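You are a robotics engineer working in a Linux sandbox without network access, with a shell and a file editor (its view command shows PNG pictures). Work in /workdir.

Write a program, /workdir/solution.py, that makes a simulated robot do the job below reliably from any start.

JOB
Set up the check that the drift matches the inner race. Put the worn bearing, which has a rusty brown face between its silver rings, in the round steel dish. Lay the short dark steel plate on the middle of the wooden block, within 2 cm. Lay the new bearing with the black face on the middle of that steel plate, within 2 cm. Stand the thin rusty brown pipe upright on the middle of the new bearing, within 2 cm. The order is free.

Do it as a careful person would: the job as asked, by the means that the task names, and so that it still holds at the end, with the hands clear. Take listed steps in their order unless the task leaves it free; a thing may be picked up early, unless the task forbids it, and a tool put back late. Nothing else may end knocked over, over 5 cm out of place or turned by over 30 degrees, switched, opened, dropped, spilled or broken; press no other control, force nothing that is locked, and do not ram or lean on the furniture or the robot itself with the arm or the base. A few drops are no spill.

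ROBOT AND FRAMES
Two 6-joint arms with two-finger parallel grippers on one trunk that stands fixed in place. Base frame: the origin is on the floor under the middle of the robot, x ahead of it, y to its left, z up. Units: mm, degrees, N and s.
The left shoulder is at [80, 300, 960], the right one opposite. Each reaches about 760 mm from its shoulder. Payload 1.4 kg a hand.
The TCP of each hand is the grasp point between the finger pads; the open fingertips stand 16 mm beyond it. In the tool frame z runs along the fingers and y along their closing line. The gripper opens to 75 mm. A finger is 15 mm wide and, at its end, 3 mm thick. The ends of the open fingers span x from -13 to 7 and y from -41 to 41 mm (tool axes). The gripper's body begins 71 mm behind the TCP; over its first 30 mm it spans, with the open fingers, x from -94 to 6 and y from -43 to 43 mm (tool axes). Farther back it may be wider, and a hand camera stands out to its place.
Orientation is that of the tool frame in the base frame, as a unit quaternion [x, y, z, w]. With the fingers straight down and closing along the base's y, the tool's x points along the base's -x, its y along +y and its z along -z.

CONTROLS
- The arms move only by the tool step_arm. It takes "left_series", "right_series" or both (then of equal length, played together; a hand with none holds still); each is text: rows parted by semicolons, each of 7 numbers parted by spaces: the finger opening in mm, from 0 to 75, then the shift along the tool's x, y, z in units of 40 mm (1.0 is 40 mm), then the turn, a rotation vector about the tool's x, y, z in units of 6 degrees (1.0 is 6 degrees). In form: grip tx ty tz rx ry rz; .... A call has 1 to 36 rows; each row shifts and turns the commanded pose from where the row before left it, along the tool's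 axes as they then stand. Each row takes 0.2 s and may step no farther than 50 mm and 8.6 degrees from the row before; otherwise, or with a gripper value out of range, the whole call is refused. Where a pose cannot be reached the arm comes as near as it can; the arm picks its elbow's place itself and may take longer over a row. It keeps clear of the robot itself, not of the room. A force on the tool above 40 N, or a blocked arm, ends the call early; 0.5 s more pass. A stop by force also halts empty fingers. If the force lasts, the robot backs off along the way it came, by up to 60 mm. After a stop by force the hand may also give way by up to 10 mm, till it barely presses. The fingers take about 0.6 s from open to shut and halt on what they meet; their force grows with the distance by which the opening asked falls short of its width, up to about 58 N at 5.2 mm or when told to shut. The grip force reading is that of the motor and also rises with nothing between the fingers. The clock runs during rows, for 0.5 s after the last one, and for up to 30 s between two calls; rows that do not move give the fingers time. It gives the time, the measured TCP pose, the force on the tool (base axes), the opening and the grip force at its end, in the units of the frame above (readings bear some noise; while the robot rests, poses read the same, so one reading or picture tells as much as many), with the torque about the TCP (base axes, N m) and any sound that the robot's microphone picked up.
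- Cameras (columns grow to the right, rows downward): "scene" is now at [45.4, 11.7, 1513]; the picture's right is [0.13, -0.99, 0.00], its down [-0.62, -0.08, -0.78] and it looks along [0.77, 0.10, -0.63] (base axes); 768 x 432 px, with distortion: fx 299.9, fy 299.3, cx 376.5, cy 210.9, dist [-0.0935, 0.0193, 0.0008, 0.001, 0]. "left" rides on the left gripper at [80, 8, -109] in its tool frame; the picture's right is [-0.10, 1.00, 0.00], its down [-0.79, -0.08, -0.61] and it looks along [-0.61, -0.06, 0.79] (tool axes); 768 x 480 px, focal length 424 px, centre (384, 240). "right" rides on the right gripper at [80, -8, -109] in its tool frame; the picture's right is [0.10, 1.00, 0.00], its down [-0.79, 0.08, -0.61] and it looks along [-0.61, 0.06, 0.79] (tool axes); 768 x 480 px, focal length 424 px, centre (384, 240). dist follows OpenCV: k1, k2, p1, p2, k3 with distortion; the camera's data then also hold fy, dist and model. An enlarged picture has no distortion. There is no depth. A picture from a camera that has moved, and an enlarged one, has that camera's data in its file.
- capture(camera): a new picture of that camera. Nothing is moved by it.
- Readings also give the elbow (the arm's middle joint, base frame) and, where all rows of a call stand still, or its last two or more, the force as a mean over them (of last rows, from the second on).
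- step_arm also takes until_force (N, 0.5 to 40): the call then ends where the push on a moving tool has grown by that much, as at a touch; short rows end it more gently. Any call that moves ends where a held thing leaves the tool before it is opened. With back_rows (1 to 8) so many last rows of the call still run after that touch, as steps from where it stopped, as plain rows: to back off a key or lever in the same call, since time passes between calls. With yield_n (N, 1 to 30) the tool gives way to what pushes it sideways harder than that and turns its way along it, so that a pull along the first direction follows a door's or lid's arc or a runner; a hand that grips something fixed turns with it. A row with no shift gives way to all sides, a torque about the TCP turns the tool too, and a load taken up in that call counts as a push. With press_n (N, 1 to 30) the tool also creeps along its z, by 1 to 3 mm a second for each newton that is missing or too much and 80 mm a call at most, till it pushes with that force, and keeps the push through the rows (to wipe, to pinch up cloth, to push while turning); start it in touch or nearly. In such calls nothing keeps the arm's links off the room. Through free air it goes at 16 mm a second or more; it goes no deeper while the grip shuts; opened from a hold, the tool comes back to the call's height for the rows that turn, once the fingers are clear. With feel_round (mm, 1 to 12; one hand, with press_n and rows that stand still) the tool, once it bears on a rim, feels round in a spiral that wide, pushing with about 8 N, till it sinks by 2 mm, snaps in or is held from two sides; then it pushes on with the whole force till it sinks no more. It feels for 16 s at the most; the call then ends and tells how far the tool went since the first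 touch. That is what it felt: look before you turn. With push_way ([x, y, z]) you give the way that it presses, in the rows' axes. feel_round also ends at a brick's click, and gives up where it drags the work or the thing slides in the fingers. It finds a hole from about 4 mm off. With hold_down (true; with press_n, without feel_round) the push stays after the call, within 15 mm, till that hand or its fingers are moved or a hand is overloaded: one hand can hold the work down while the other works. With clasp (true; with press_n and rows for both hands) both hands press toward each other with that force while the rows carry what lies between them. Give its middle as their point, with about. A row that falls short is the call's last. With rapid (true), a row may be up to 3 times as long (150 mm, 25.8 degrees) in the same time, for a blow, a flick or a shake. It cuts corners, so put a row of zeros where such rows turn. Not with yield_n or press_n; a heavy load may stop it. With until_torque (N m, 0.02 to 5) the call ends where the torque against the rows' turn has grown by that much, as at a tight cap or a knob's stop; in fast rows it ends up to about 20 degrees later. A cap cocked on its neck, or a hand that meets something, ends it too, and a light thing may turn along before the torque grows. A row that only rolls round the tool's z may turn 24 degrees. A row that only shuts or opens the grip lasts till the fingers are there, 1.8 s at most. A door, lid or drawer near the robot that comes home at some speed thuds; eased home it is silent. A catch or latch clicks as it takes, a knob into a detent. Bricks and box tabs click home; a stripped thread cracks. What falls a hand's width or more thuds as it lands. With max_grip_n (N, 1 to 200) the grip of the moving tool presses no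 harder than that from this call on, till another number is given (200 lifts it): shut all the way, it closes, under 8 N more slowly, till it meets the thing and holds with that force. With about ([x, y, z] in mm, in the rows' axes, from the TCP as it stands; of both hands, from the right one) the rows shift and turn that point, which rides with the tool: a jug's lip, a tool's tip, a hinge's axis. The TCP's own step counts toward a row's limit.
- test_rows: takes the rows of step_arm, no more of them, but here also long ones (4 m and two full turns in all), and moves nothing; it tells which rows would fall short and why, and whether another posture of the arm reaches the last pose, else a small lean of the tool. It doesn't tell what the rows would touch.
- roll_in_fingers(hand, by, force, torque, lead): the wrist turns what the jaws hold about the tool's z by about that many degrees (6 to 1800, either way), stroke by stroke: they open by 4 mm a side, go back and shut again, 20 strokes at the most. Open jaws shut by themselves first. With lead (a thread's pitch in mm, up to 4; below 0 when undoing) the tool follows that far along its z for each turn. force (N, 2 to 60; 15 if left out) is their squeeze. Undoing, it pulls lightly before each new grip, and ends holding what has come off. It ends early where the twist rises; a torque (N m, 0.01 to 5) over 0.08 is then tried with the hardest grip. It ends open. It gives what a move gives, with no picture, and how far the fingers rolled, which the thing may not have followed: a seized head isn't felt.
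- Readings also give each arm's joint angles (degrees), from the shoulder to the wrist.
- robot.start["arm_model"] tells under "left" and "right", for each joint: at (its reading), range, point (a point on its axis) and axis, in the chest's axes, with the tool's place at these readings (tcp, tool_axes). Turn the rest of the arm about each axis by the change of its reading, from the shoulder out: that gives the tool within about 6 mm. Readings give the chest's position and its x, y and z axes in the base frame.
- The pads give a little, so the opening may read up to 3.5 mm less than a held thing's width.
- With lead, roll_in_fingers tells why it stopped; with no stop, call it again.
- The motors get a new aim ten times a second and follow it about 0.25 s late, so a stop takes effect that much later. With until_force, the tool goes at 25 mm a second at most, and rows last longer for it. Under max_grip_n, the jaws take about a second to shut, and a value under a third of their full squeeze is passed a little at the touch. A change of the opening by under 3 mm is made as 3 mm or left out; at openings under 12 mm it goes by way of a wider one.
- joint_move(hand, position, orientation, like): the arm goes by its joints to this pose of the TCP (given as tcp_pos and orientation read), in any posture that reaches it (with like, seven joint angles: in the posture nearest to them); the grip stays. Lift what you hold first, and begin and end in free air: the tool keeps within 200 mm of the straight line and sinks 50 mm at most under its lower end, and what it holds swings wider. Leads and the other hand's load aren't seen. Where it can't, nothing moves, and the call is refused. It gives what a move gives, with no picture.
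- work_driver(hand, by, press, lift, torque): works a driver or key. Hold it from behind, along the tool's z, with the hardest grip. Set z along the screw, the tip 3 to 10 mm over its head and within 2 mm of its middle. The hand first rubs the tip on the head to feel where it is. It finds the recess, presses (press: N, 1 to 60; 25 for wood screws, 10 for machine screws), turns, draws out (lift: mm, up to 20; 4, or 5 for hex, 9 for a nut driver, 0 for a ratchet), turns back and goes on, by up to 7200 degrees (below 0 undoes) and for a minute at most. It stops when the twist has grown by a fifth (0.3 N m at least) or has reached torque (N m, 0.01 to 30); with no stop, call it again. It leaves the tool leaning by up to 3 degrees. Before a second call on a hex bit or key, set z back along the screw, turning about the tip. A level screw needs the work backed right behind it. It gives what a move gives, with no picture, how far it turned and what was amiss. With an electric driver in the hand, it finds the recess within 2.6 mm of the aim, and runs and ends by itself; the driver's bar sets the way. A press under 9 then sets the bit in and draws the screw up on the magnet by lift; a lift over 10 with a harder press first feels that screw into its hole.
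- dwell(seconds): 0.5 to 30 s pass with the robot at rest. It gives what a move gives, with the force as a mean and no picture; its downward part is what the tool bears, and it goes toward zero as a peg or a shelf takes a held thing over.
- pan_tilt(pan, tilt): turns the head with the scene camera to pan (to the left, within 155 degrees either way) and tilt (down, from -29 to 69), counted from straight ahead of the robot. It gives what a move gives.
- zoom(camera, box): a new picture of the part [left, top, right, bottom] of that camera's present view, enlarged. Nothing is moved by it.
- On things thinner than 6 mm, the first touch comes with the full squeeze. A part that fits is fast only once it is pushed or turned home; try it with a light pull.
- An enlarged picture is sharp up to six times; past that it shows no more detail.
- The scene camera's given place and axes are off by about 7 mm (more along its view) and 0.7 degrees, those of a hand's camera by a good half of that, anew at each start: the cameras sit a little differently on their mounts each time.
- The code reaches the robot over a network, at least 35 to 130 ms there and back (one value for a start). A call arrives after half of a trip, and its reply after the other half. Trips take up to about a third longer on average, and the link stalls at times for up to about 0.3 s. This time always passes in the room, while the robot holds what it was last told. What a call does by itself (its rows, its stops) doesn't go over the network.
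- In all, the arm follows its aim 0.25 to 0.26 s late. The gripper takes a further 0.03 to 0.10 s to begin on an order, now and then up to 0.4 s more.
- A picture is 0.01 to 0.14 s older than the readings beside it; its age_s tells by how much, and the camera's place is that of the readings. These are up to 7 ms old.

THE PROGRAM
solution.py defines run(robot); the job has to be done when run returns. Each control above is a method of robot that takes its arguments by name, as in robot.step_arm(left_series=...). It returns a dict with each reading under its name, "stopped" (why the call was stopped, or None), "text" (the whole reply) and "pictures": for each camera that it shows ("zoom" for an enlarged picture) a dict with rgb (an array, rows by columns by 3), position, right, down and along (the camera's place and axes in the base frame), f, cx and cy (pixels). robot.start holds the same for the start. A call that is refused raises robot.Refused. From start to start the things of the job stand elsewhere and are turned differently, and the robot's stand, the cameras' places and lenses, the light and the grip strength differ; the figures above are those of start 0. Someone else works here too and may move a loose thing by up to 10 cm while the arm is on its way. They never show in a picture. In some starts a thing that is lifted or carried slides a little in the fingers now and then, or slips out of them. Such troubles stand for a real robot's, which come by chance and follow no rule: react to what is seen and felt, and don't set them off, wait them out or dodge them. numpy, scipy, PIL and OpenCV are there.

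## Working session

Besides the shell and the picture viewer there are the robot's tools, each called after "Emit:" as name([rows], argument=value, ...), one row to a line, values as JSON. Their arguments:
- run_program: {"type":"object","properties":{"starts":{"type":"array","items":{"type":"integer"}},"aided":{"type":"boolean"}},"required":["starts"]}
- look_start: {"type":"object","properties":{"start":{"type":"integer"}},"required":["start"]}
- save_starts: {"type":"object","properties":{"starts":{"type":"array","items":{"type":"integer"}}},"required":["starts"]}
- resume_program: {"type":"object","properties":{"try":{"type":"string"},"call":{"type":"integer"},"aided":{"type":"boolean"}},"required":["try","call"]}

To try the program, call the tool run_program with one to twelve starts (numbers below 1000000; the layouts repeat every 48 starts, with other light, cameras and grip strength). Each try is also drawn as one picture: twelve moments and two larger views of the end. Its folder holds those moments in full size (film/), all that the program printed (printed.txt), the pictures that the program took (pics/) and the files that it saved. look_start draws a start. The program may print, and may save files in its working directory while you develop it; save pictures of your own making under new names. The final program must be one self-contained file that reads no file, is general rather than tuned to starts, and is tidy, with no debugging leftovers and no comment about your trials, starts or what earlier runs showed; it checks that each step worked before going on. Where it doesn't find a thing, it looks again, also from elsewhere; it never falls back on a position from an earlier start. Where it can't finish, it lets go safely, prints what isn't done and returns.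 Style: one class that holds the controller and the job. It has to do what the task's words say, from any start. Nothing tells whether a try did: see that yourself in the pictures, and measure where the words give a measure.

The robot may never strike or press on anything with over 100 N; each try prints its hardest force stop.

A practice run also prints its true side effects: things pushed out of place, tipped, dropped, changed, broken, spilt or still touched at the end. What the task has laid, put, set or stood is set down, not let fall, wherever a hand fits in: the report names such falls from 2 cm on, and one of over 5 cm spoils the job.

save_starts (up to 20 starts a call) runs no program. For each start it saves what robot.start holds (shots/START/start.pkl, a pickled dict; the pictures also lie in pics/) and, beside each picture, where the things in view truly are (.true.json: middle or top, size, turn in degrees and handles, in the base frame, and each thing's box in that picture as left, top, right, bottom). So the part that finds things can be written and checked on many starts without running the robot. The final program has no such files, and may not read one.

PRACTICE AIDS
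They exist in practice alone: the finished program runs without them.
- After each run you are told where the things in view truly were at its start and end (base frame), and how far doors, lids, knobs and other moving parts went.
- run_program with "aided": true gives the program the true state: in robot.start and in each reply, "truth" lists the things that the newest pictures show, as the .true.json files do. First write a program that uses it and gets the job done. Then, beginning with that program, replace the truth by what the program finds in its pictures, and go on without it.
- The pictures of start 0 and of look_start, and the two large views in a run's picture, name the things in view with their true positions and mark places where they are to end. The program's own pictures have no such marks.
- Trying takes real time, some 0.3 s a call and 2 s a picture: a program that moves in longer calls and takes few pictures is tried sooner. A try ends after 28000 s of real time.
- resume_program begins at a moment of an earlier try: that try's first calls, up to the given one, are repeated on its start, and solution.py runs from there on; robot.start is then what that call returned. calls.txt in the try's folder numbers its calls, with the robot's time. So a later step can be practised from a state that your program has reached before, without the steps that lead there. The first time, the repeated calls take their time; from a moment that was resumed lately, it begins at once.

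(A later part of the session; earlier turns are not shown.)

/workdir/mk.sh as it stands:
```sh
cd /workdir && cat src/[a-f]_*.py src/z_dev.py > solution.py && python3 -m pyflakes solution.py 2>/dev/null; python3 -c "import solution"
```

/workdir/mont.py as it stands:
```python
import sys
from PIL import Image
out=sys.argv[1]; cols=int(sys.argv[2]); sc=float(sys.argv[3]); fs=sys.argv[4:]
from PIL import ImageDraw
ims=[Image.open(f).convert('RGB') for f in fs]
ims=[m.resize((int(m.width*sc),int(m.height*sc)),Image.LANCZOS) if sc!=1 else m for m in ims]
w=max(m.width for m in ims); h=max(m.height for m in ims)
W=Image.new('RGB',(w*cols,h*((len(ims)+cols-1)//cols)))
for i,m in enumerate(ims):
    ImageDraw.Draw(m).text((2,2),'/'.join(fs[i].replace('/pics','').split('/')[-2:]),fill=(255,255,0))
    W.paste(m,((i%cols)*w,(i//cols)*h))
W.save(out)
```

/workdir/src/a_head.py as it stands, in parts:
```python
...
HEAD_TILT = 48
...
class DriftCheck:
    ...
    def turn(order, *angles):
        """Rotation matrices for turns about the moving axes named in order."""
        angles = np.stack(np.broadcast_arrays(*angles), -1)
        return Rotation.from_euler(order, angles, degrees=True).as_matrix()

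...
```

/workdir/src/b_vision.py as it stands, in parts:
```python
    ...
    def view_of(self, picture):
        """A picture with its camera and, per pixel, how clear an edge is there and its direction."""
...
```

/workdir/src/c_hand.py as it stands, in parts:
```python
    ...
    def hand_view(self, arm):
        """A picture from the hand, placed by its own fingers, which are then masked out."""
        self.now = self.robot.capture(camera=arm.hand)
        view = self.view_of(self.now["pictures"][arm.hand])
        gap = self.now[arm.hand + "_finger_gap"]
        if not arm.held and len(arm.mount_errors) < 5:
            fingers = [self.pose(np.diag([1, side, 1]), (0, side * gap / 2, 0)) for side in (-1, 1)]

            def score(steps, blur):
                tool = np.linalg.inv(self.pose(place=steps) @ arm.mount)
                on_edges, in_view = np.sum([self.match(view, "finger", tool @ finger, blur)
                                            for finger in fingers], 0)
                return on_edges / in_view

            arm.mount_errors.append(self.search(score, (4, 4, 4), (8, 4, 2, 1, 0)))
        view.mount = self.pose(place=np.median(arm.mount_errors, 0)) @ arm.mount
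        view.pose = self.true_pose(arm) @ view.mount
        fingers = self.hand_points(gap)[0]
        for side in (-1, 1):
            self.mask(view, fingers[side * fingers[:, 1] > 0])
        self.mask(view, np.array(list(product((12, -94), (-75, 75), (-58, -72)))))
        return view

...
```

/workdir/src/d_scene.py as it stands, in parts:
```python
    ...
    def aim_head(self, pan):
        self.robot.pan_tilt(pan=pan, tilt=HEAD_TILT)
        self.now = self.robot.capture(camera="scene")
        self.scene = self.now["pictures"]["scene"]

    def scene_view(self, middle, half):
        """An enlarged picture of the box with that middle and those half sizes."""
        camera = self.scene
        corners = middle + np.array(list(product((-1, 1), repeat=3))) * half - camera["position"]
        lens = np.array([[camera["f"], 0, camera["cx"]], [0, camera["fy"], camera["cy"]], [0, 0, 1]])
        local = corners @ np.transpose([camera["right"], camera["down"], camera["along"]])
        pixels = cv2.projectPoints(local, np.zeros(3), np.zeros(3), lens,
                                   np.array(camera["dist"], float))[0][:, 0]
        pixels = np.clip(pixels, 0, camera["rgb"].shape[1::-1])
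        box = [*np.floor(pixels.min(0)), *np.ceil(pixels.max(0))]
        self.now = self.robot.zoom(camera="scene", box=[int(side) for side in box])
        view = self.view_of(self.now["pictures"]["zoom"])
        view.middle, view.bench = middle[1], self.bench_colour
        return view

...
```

Emit:
run_program(starts=[0,2], aided=true)

```text
start 0: the program crashed; ended at 11 s after 6 calls; force stops 0; side effects: none; picture: runs/012_start0/film.png
truly, at the start (base frame, mm): worn bearing middle [656.0, 27.0, 866.0], turned -128.0 degrees; dish top [609.0, 263.0, 874.0], turned 113.0 degrees; short press plate middle [514.0, 19.0, 866.0], turned -90.0 degrees; hardwood block top [620.0, -84.0, 898.0], turned -90.0 degrees; new bearing middle [595.0, 30.0, 866.0], turned -179.0 degrees; steel drift pipe middle [524.0, -226.0, 872.0], turned -85.0 degrees; steel parts dish middle [609.0, 263.0, 881.0], turned 113.0 degrees; hardwood block middle [620.0, -84.0, 879.0], turned -90.0 degrees; new bearing inner race middle [595.0, 30.0, 866.0], turned to 0.0 degrees (shut 0.0, open 360.0); worn bearing inner race middle [656.0, 27.0, 866.0], turned to 0.0 degrees (shut 0.0, open 360.0); long nut driver middle [748.0, 437.0, 871.0], turned -90.0 degrees
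truly, at the end (base frame, mm): worn bearing middle [656.0, 27.0, 866.0], turned -128.0 degrees; dish top [609.0, 263.0, 874.0], turned 113.0 degrees; short press plate middle [514.0, 19.0, 866.0], turned -90.0 degrees; hardwood block top [620.0, -84.0, 898.0], turned -90.0 degrees; new bearing middle [595.0, 30.0, 866.0], turned -179.0 degrees; steel drift pipe middle [524.0, -226.0, 872.0], turned -85.0 degrees; steel parts dish middle [609.0, 263.0, 881.0], turned 113.0 degrees; long nut driver middle [748.0, 437.0, 871.0], turned -90.0 degrees; housing screw middle [715.0, -690.0, 864.0], turned -10.0 degrees
truly, parts that move: new bearing inner race turns from 0 (shut) to 360 (open) degrees: 0 at the start, 0 to 0 on the way, 0 at the end; worn bearing inner race turns from 0 (shut) to 360 (open) degrees: 0 at the start, 0 to 0 on the way, 0 at the end
Traceback (most recent call last):
  File "solution.py", line 1016, in run
    try: J.run()
         ~~~~~^^
  File "solution.py", line 935, in run
    self.survey()
    ~~~~~~~~~~~^^
  File "solution.py", line 614, in survey
    self.park(arm)
    ~~~~~~~~~^^^^^
  File "solution.py", line 280, in park
    if np.abs(self.joints(arm) - PARK).max() > 8:
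              ~~~~~~~~~~~^^^^^
  File "solution.py", line 160, in joints
    return np.array(self.now[arm.hand + "_joint angles"])[arm.real]
                    ~~~~~~~~^^^^^^^^^^^^^^^^^^^^^^^^^^^^
KeyError: 'left_joint angles'

During handling of the above exception, another exception occurred:

Traceback (most recent call last):
  File "solution.py", line 1017, in run
    except Exception: J.log(traceback.format_exc()); builtins.print(traceback.format_exc()[-600:])
                      ~~~~~^^^^^^^^^^^^^^^^^^^^^^^^
  File "solution.py", line 979, in log
    def log(s,*a): print('%3d %5.1f'%(s.robot.n,s.now['clock']),*a,file=s.f,flush=True)
                                                ~~~~~^^^^^^^^^
KeyError: 'clock'

start 2: the program crashed; ended at 11 s after 6 calls; force stops 0; side effects: none; picture: runs/012_start2/film.png
truly, at the start (base frame, mm): worn bearing middle [604.0, 85.0, 866.0], turned -65.0 degrees; dish top [571.0, 286.0, 874.0], turned 98.0 degrees; short press plate middle [507.0, -116.0, 866.0], turned -90.0 degrees; hardwood block top [589.0, -50.0, 898.0], turned -90.0 degrees; new bearing middle [530.0, 67.0, 866.0], turned 95.0 degrees; steel drift pipe middle [524.0, -226.0, 872.0], turned -85.0 degrees; steel parts dish middle [571.0, 286.0, 881.0], turned 98.0 degrees; new bearing inner race middle [530.0, 67.0, 866.0], turned to 0.0 degrees (shut 0.0, open 360.0); worn bearing inner race middle [604.0, 85.0, 866.0], turned to 0.0 degrees (shut 0.0, open 360.0); hardwood block middle [589.0, -50.0, 879.0], turned -90.0 degrees; long nut driver middle [748.0, 437.0, 871.0], turned -90.0 degrees
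truly, at the end (base frame, mm): worn bearing middle [604.0, 85.0, 866.0], turned -65.0 degrees; dish top [571.0, 286.0, 874.0], turned 98.0 degrees; short press plate middle [507.0, -116.0, 866.0], turned -90.0 degrees; hardwood block top [589.0, -50.0, 898.0], turned -90.0 degrees; new bearing middle [530.0, 67.0, 866.0], turned 95.0 degrees; steel drift pipe middle [524.0, -226.0, 872.0], turned -85.0 degrees; steel parts dish middle [571.0, 286.0, 881.0], turned 98.0 degrees; long nut driver middle [748.0, 437.0, 871.0], turned -90.0 degrees; housing screw middle [715.0, -690.0, 864.0], turned -10.0 degrees
truly, parts that move: new bearing inner race turns from 0 (shut) to 360 (open) degrees: 0 at the start, 0 to 0 on the way, 0 at the end; worn bearing inner race turns from 0 (shut) to 360 (open) degrees: 0 at the start, 0 to 0 on the way, 0 at the end
Traceback (most recent call last):
  File "solution.py", line 1016, in run
    try: J.run()
         ~~~~~^^
  File "solution.py", line 935, in run
    self.survey()
    ~~~~~~~~~~~^^
  File "solution.py", line 614, in survey
    self.park(arm)
    ~~~~~~~~~^^^^^
  File "solution.py", line 280, in park
    if np.abs(self.joints(arm) - PARK).max() > 8:
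              ~~~~~~~~~~~^^^^^
  File "solution.py", line 160, in joints
    return np.array(self.now[arm.hand + "_joint angles"])[arm.real]
                    ~~~~~~~~^^^^^^^^^^^^^^^^^^^^^^^^^^^^
KeyError: 'left_joint angles'

During handling of the above exception, another exception occurred:

Traceback (most recent call last):
  File "solution.py", line 1017, in run
    except Exception: J.log(traceback.format_exc()); builtins.print(traceback.format_exc()[-600:])
                      ~~~~~^^^^^^^^^^^^^^^^^^^^^^^^
  File "solution.py", line 979, in log
    def log(s,*a): print('%3d %5.1f'%(s.robot.n,s.now['clock']),*a,file=s.f,flush=True)
                                                ~~~~~^^^^^^^^^
KeyError: 'clock'
```

```bash
cd /workdir && python3 - <<'E'
s=open('src/d_scene.py').read()
s=s.replace('''        self.robot.pan_tilt(pan=pan, tilt=HEAD_TILT)
        self.now = self.robot.capture(camera="scene")
        self.scene = self.now["pictures"]["scene"]''','''        self.now = self.robot.pan_tilt(pan=pan, tilt=HEAD_TILT)
        self.scene = self.robot.capture(camera="scene")["pictures"]["scene"]''')
s=s.replace('''        self.now = self.robot.zoom(camera="scene", box=[int(side) for side in box])
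        view = self.view_of(self.now["pictures"]["zoom"])''','''        reply = self.robot.zoom(camera="scene", box=[int(side) for side in box])
        view = self.view_of(reply["pictures"]["zoom"])''')
open('src/d_scene.py','w').write(s)
s=open('src/c_hand.py').read()
s=s.replace('''        self.now = self.robot.capture(camera=arm.hand)
        view = self.view_of(self.now["pictures"][arm.hand])''','''        view = self.view_of(self.robot.capture(camera=arm.hand)["pictures"][arm.hand])''')
open('src/c_hand.py','w').write(s)
E
sh mk.sh
```

```text
(no output)
```

Emit:
run_program(starts=[0], aided=true)

```text
start 0: the program ran to its end; ended at 15 s after 9 calls; force stops 0; side effects: none; picture: runs/013_start0/film.png
truly, at the start (base frame, mm): worn bearing middle [656.0, 27.0, 866.0], turned -128.0 degrees; dish top [609.0, 263.0, 874.0], turned 113.0 degrees; short press plate middle [514.0, 19.0, 866.0], turned -90.0 degrees; hardwood block top [620.0, -84.0, 898.0], turned -90.0 degrees; new bearing middle [595.0, 30.0, 866.0], turned -179.0 degrees; steel drift pipe middle [524.0, -226.0, 872.0], turned -85.0 degrees; steel parts dish middle [609.0, 263.0, 881.0], turned 113.0 degrees; hardwood block middle [620.0, -84.0, 879.0], turned -90.0 degrees; new bearing inner race middle [595.0, 30.0, 866.0], turned to 0.0 degrees (shut 0.0, open 360.0); worn bearing inner race middle [656.0, 27.0, 866.0], turned to 0.0 degrees (shut 0.0, open 360.0); long nut driver middle [748.0, 437.0, 871.0], turned -90.0 degrees
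truly, at the end (base frame, mm): worn bearing middle [656.0, 27.0, 866.0], turned -128.0 degrees; dish top [609.0, 263.0, 874.0], turned 113.0 degrees; short press plate middle [514.0, 19.0, 866.0], turned -90.0 degrees; hardwood block top [620.0, -84.0, 898.0], turned -90.0 degrees; new bearing middle [595.0, 30.0, 866.0], turned -179.0 degrees; steel drift pipe middle [524.0, -226.0, 872.0], turned -85.0 degrees; steel parts dish middle [609.0, 263.0, 881.0], turned 113.0 degrees; long nut driver middle [748.0, 437.0, 871.0], turned -90.0 degrees; housing screw middle [715.0, -690.0, 864.0], turned -10.0 degrees
truly, parts that move: new bearing inner race turns from 0 (shut) to 360 (open) degrees: 0 at the start, 0 to 0 on the way, 0 at the end; worn bearing inner race turns from 0 (shut) to 360 (open) degrees: 0 at the start, 0 to 0 on the way, 0 at the end
or end in ends), key=lambda pair: pair[0])
                  ~~~^^^^^^^^^^^^^^^^^^^^^^^^^^^^^^^^^^^^^^^^^^^^^^^^^^^^^^^^^^^^^^^^^^^^^^^^^^
  File "solution.py", line 604, in <genexpr>
    merit, pose = max((self.judge(close, name, end) for end in ends), key=lambda pair: pair[0])
                       ~~~~~~~~~~^^^^^^^^^^^^^^^^^^
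  File "solution.py", line 548, in judge
    pose = self.refine(view, name, pose)
  File "solution.py", line 542, in refine
    long = name in BOXES or pose[2, 2] < 0.5
                            ~~~~^^^^^^
IndexError: index 2 is out of bounds for axis 0 with size 1
```

```bash
cd /workdir && python3 - <<'E'
s=open('src/a_head.py').read()
s=s.replace("""        return Rotation.from_euler(order, angles, degrees=True).as_matrix()""","""        turns = Rotation.from_euler(order, angles.reshape(-1, len(order)), degrees=True)
        return turns.as_matrix().reshape(*angles.shape[:-1], 3, 3)""")
open('src/a_head.py','w').write(s)
E
sh mk.sh
```

```text
(no output)
```

Emit:
run_program(starts=[0], aided=true)

```text
start 0: the program ran to its end; ended at 297 s after 151 calls; force stops 0; side effects: none; picture: runs/014_start0/film.png
truly, at the start (base frame, mm): worn bearing middle [656.0, 27.0, 866.0], turned -128.0 degrees; dish top [609.0, 263.0, 874.0], turned 113.0 degrees; short press plate middle [514.0, 19.0, 866.0], turned -90.0 degrees; hardwood block top [620.0, -84.0, 898.0], turned -90.0 degrees; new bearing middle [595.0, 30.0, 866.0], turned -179.0 degrees; steel drift pipe middle [524.0, -226.0, 872.0], turned -85.0 degrees; steel parts dish middle [609.0, 263.0, 881.0], turned 113.0 degrees; hardwood block middle [620.0, -84.0, 879.0], turned -90.0 degrees; new bearing inner race middle [595.0, 30.0, 866.0], turned to 0.0 degrees (shut 0.0, open 360.0); worn bearing inner race middle [656.0, 27.0, 866.0], turned to 0.0 degrees (shut 0.0, open 360.0); long nut driver middle [748.0, 437.0, 871.0], turned -90.0 degrees
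truly, at the end (base frame, mm): worn bearing middle [617.0, 268.0, 880.0], turned -110.0 degrees; dish top [609.0, 263.0, 874.0], turned 113.0 degrees; short press plate middle [626.0, -82.0, 904.0], turned -150.0 degrees; hardwood block top [620.0, -84.0, 898.0], turned -90.0 degrees; new bearing middle [631.0, -80.0, 916.0], turned -169.0 degrees; steel drift pipe middle [534.0, -236.0, 873.0], turned -16.0 degrees; steel parts dish middle [609.0, 263.0, 881.0], turned 113.0 degrees; worn bearing inner race middle [617.0, 268.0, 880.0], turned to 0.0 degrees (shut 0.0, open 360.0); housing screw middle [715.0, -690.0, 864.0], turned -10.0 degrees; long nut driver middle [748.0, 437.0, 871.0], turned -90.0 degrees
truly, parts that move: new bearing inner race turns from 0 (shut) to 360 (open) degrees: 0 at the start, 0 to 0 on the way, -0 at the end; worn bearing inner race turns from 0 (shut) to 360 (open) degrees: 0 at the start, 0 to 0 on the way, 0 at the end; shaft seal box lid turns from 0 (shut) to 150 (open) degrees: -0 at the start, -0 to -0 on the way, -0 at the end; front puller jaw turns from -6 (shut) to 28 (open) degrees: -0.3 at the start, -0.3 to -0.3 on the way, -0.3 at the end
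the right arm was stopped: stopped in row 4 (right hand): the held thing left the tool; the commanded pose is now the measured one
not done: ['pipe']
```

```bash
cd /workdir && cat $(ls -d runs/* | tail -1)/log.txt
```

```text
  9  10.6 survey edge 479.0 block 0.67 [626 -88 879] dish 0.52 [608 264 881] plate 0.66 [517  16 866] new 0.69 [598  28 866] worn 0.62 [661  25 866] pipe 0.51 [ 529 -234  872]
 11  22.2   located block 0.64 tw [-2.  -3.1 -0.7] sh [-1.4 -9.7  6.7] q [34 50 31 73 90  0]
 14  35.4   located block 0.62 tw [-1.7  0.9  0.6] sh [ -0.3 -10.9  -0.8] q [20 47 35 72 90  0]
 15  41.5 MOVE plate right 4 onto block [625.8 -88.3 904. ]
 17  49.4   located plate 0.67 tw [-1.8 -0.9  1.2] sh [  2.5 -14.7   0.2] q [ 24  48  48  63  56 -60]
 20  53.6   located plate 0.68 tw [-1.8 -0.4  1.1] sh [  1.9 -15.7  -2.6] q [ 30  51  51  52  58 -56]
 23  58.3   closing err [-0.5 -0.4  0.5] [-0.3 -0.1 -0.2] F [-0.5, -0.2, 1.8] q [ 30  55  50  52  58 -55]
 26  61.5   hold plate 0.62 step [ 1.2  0.2 -0.6  0.4 -0.5 -0.3] at [ 2.7  0.2 13.9] gap 37.4 TRUE [509.  16. 867.] y-90 t1.0
 28  66.3   hold plate 0.65 step [-1.   0.   0.7 -0.8 -0.   0.4] at [ 1.7  0.2 14.7] gap 37.4 TRUE [ 560. -105.  958.] y-149 t3.0
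 28  66.3   located block 0.62 tw [-2.2  1.2  0.5] sh [-2.3 -9.6 -3.1] q [20 36 64 43 84 -8]
 34  73.4   hold plate 0.61 step [-0.4  0.1 -0.1  0.6 -0.4 -0.6] at [ 1.2  0.3 14.6] gap 37.4 TRUE [623. -86. 918.] y-150 t1.0
 37  77.0   hover err [1.3 1.  8.5] [ 0.3 -0.9 -0.1] F [1.0, -0.1, -2.6] q [21 53 46 41 86 -7]
 38  79.3   touch thing [630.5 -84.6 907.6] z [-1.7 -0.9 57.3] F [5.8, 3.4, 2.6]
 39  81.5   touch thing [630.7 -85.7 906.9] z [-1.9 -0.9 57.3] F [6.3, 1.5, 2.2]
 40  82.8   released thing [635.7 -83.8 910.2] z [-3.2 -1.4 57.2] F [0.4, 0.3, 0.6]
 45  91.7 survey edge 479.0 block 0.40 [626 -88 879] dish 0.56 [608 264 881] plate 0.74 [633 -87 904] new 0.72 [598  28 866] worn 0.68 [661  25 866] pipe 0.51 [ 529 -234  872]
 45  91.7 MOVE new right 4 onto plate [633.  -86.6 916. ]
 47 104.0   located new 0.69 tw [-1.   2.3 -0.5] sh [ 1.  -9.7 -7.4] q [ 39  46  56  37 112  21]
 50 108.2   located new 0.65 tw [-1.5  2.7 -0.6] sh [-1.4 -7.1 -9.6] q [ 36  54  51  28 110  19]
 55 115.0   closing err [ 0.7 -0.6  0.9] [ 0.  -0.2  0.1] F [0.7, 1.0, 0.7] q [ 36  57  51  28 110  19]
 58 118.1   hold new 0.67 step [-0.7  0.6  9.   0.4 11.4 -0.8] at [ 2.5  0.6 21.6] gap 38.5 TRUE [594.  28. 875.] y-179 t1.0
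 59 120.3 PRINT the right arm was stopped: stopped in row 4 (right hand): the held thing left the tool; the commanded pose is now the measured one
 65 131.1 survey edge 479.0 block 0.38 [626 -88 879] dish 0.56 [608 264 881] plate 0.74 [633 -87 904] new 0.72 [598  28 866] worn 0.66 [661  25 866] pipe 0.52 [ 528 -234  872]
 65 131.1 MOVE new right 4 onto plate [633.1 -86.6 916. ]
 67 143.8   located new 0.68 tw [-1.   2.3 -0.5] sh [ 0.5 -9.4 -7.1] q [ 38  45  55  39 110  22]
 70 148.1   located new 0.66 tw [-1.3  2.5  0. ] sh [-2.6 -7.8 -8.1] q [ 36  59  41  36 109  20]
 74 153.6   closing err [ 0.  -0.5  0.7] [ 0.3 -0.3 -0. ] F [2.9, 2.6, 2.8] q [ 36  61  42  35 109  19]
 77 156.7   hold new 0.70 step [ 2.4 -2.1  2.9  0.1 13.9  0.2] at [ 4.8 -2.1 16.5] gap 38.5 TRUE [596.  29. 875.] y-177 t0.0
 79 159.9   hold new 0.67 step [ 1.3 -0.1 -1.8  0.5  0.1 -0.6] at [ 6.1 -2.2 14.7] gap 38.5 TRUE [573. -99. 979.] y-167 t15.0
 79 159.9   located plate 0.57 tw [-2.2  1.8  0. ] sh [-0.5 -8.7 -5.6] q [22 21 94  5 93  2]
 82 163.9   hold new 0.65 step [-1.7  0.5  2.6 -0.3  0.  -0.8] at [ 4.4 -1.7 17.3] gap 38.5 TRUE [629. -80. 943.] y-168 t16.0
 85 167.5   hover err [ 0.9  0.  10.2] [ 0.4 -0.7 -0.1] F [1.9, 0.7, 0.9] q [22 37 82  3 94  2]
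 86 169.8   touch thing [636.4 -85.5 920.4] z [-1.6 -0.7 57.3] F [-0.7, 0.3, 1.6]
 87 172.0   touch thing [639.6 -84.2 920.6] z [-2.8 -1.2 57.2] F [-0.5, 1.1, 3.6]
 88 173.7   released thing [639.3 -83.2 921.6] z [-2.9 -1.3 57.2] F [0.4, 0.6, 0.3]
 93 182.6 survey edge 479.0 block 0.34 [626 -88 879] dish 0.57 [608 264 881] plate 0.68 [633 -87 904] new 0.69 [639 -84 916] worn 0.66 [661  25 866] pipe 0.51 [ 528 -234  872]
 93 182.6 MOVE worn left 18 onto dish [608.1 263.9 868. ]
 95 194.2   located worn 0.68 tw [-2.  -3.  -0.2] sh [-2.8 -4.7  9.9] q [24 47 57 31 91  2]
 99 199.4   located worn 0.57 tw [-2.3 -2.8  0.2] sh [-5.2 -5.9  8.8] q [24 63 38 30 91  3]
103 205.0   closing err [-1.2 -0.3 -0. ] [-0.3 -0.1  0.1] F [-3.0, 0.8, 0.9] q [24 66 37 31 90  3]
106 208.6   hold worn 0.67 step [-2.7  1.5  4.4 -1.2  7.8  0.7] at [ 1.1  1.5 17.7] gap 38.7 TRUE [654.  28. 870.] y-128 t1.0
108 216.2   hold worn 0.67 step [ 0.5 -0.3 -0.2 -1.2  0.1 -0.2] at [ 1.7  1.3 17.5] gap 38.7 TRUE [578. 214. 929.] y-40 t9.0
108 216.2   located dish 0.49 tw [ 0.2 -1.3 -3.6] sh [-4.2 -8.1  6.1] q [ 21  57  37  78 142  87]
111 220.5   hold worn 0.69 step [-0.9  0.4 -6.4 -0.6 -2.   1.4] at [ 0.7  1.7 11.1] gap 38.7 TRUE [596. 273. 898.] y-41 t9.0
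115 230.1   hover err [ 1.7 -1.1 13.5] [ 0.1 -0.9  0.2] F [0.6, -0.9, 1.0] q [  3  32 101  -7  90   0]
116 232.3   touch thing [616.6 263.7 878.3] z [-3.   0.1 57.2] F [1.4, -0.6, 2.1]
117 234.6   touch thing [621.4 263.4 879.8] z [-4.6  0.2 57.1] F [-1.3, -1.1, 4.2]
118 235.8   released thing [619.1 263.6 875.1] z [-4.1  0.2 57.2] F [-2.4, -0.3, 4.3]
123 243.3 survey edge 479.0 block 0.34 [626 -88 879] dish 0.57 [608 264 881] plate 0.68 [633 -87 904] new 0.69 [639 -84 916] worn 0.54 [628 275 868] pipe 0.52 [ 528 -234  872]
123 243.3 MOVE pipe right 17 onto None [ 529. -250.  872.]
125 252.9   located pipe 0.51 tw [-2.9  1.4  0.5] sh [  0.5 -12.9   2.8] q [10 34 66 68 92  4]
129 257.9   located pipe 0.48 tw [-2.3  1.5  0.6] sh [ -3.8 -12.8   3. ] q [11 44 59 62 94  4]
133 263.3   closing err [-0.1  0.1  0.4] [-0.  -0.1 -0.1] F [-8.8, -2.0, 1.0] q [10 49 56 63 93  4]
136 267.0   hold pipe 0.49 step [ 4.1  0.3 -0.6  0.1 -0.1  0. ] at [3.7 0.3 8.8] gap 23.6 TRUE [ 524. -222.  876.] y-73 t92.0
141 275.2   hold pipe 0.42 step [ 8.  -0.   6.4 -0.1 -0.3  0.8] at [11.6  0.2 15.3] gap 23.0 TRUE [ 536. -239.  883.] y9 t94.0
143 277.6   hover err [ 0.7 -0.9 10.3] [-0.2 -1.8 -0. ] F [-7.3, -2.1, -1.8] q [ 10  46  59  68  81 -71]
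144 279.9   touch thing [ 531.1 -250.8  879.2] z [-10.  -56.4  -0.2] F [2.9, -1.3, 3.5]
145 282.1   touch thing [ 530.5 -250.   878.8] z [ -9.9 -56.4  -0.1] F [2.4, -0.4, 3.7]
146 283.7   released thing [ 530.7 -251.2  878.8] z [-10.  -56.4  -0. ] F [1.2, -0.8, 0.2]
151 292.8 survey edge 479.0 block 0.34 [626 -88 879] dish 0.58 [608 264 881] plate 0.68 [633 -87 904] new 0.69 [639 -84 916] worn 0.54 [628 275 868] pipe 0.05 MISSING
151 292.8 PRINT not done: ['pipe']
151 292.8 end real 320
```

```bash
cd /workdir && R=runs/014_start0; ls $R | tr '\n' ' '; sed -n 22,28p $R/calls.txt | cut -c1-260; python3 mont.py v/a.png 3 0.8 $R/d026* $R/d050* $R/d058* $R/d077* $R/d082* $R/d111* $R/d136* $R/d141* $R/d151_survey0*
```

```text
calls.txt d009_survey0.jpg d009_survey1.jpg d011_loc_block.jpg d014_loc_block.jpg d017_loc_plate.jpg d020_loc_plate.jpg d026_hold_plate.jpg d028_hold_plate.jpg d028_loc_block.jpg d034_hold_plate.jpg d045_survey0.jpg d045_survey1.jpg d047_loc_new.jpg d050_loc_new.jpg d058_hold_new.jpg d065_survey0.jpg d065_survey1.jpg d067_loc_new.jpg d070_loc_new.jpg d077_hold_new.jpg d079_hold_new.jpg d079_loc_plate.jpg d082_hold_new.jpg d093_survey0.jpg d093_survey1.jpg d095_loc_worn.jpg d099_loc_worn.jpg d106_hold_worn.jpg d108_hold_worn.jpg d108_loc_dish.jpg d111_hold_worn.jpg d123_survey0.jpg d123_survey1.jpg d125_loc_pipe.jpg d129_loc_pipe.jpg d136_hold_pipe.jpg d141_hold_pipe.jpg d151_survey0.jpg d151_survey1.jpg film film.png log.txt pics printed.txt solution.py 22 57.3 s step_arm
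23 58.3 s step_arm
24 59.5 s step_arm
25 61.5 s step_arm
26 61.6 s capture
27 66.3 s step_arm
28 66.4 s capture
```

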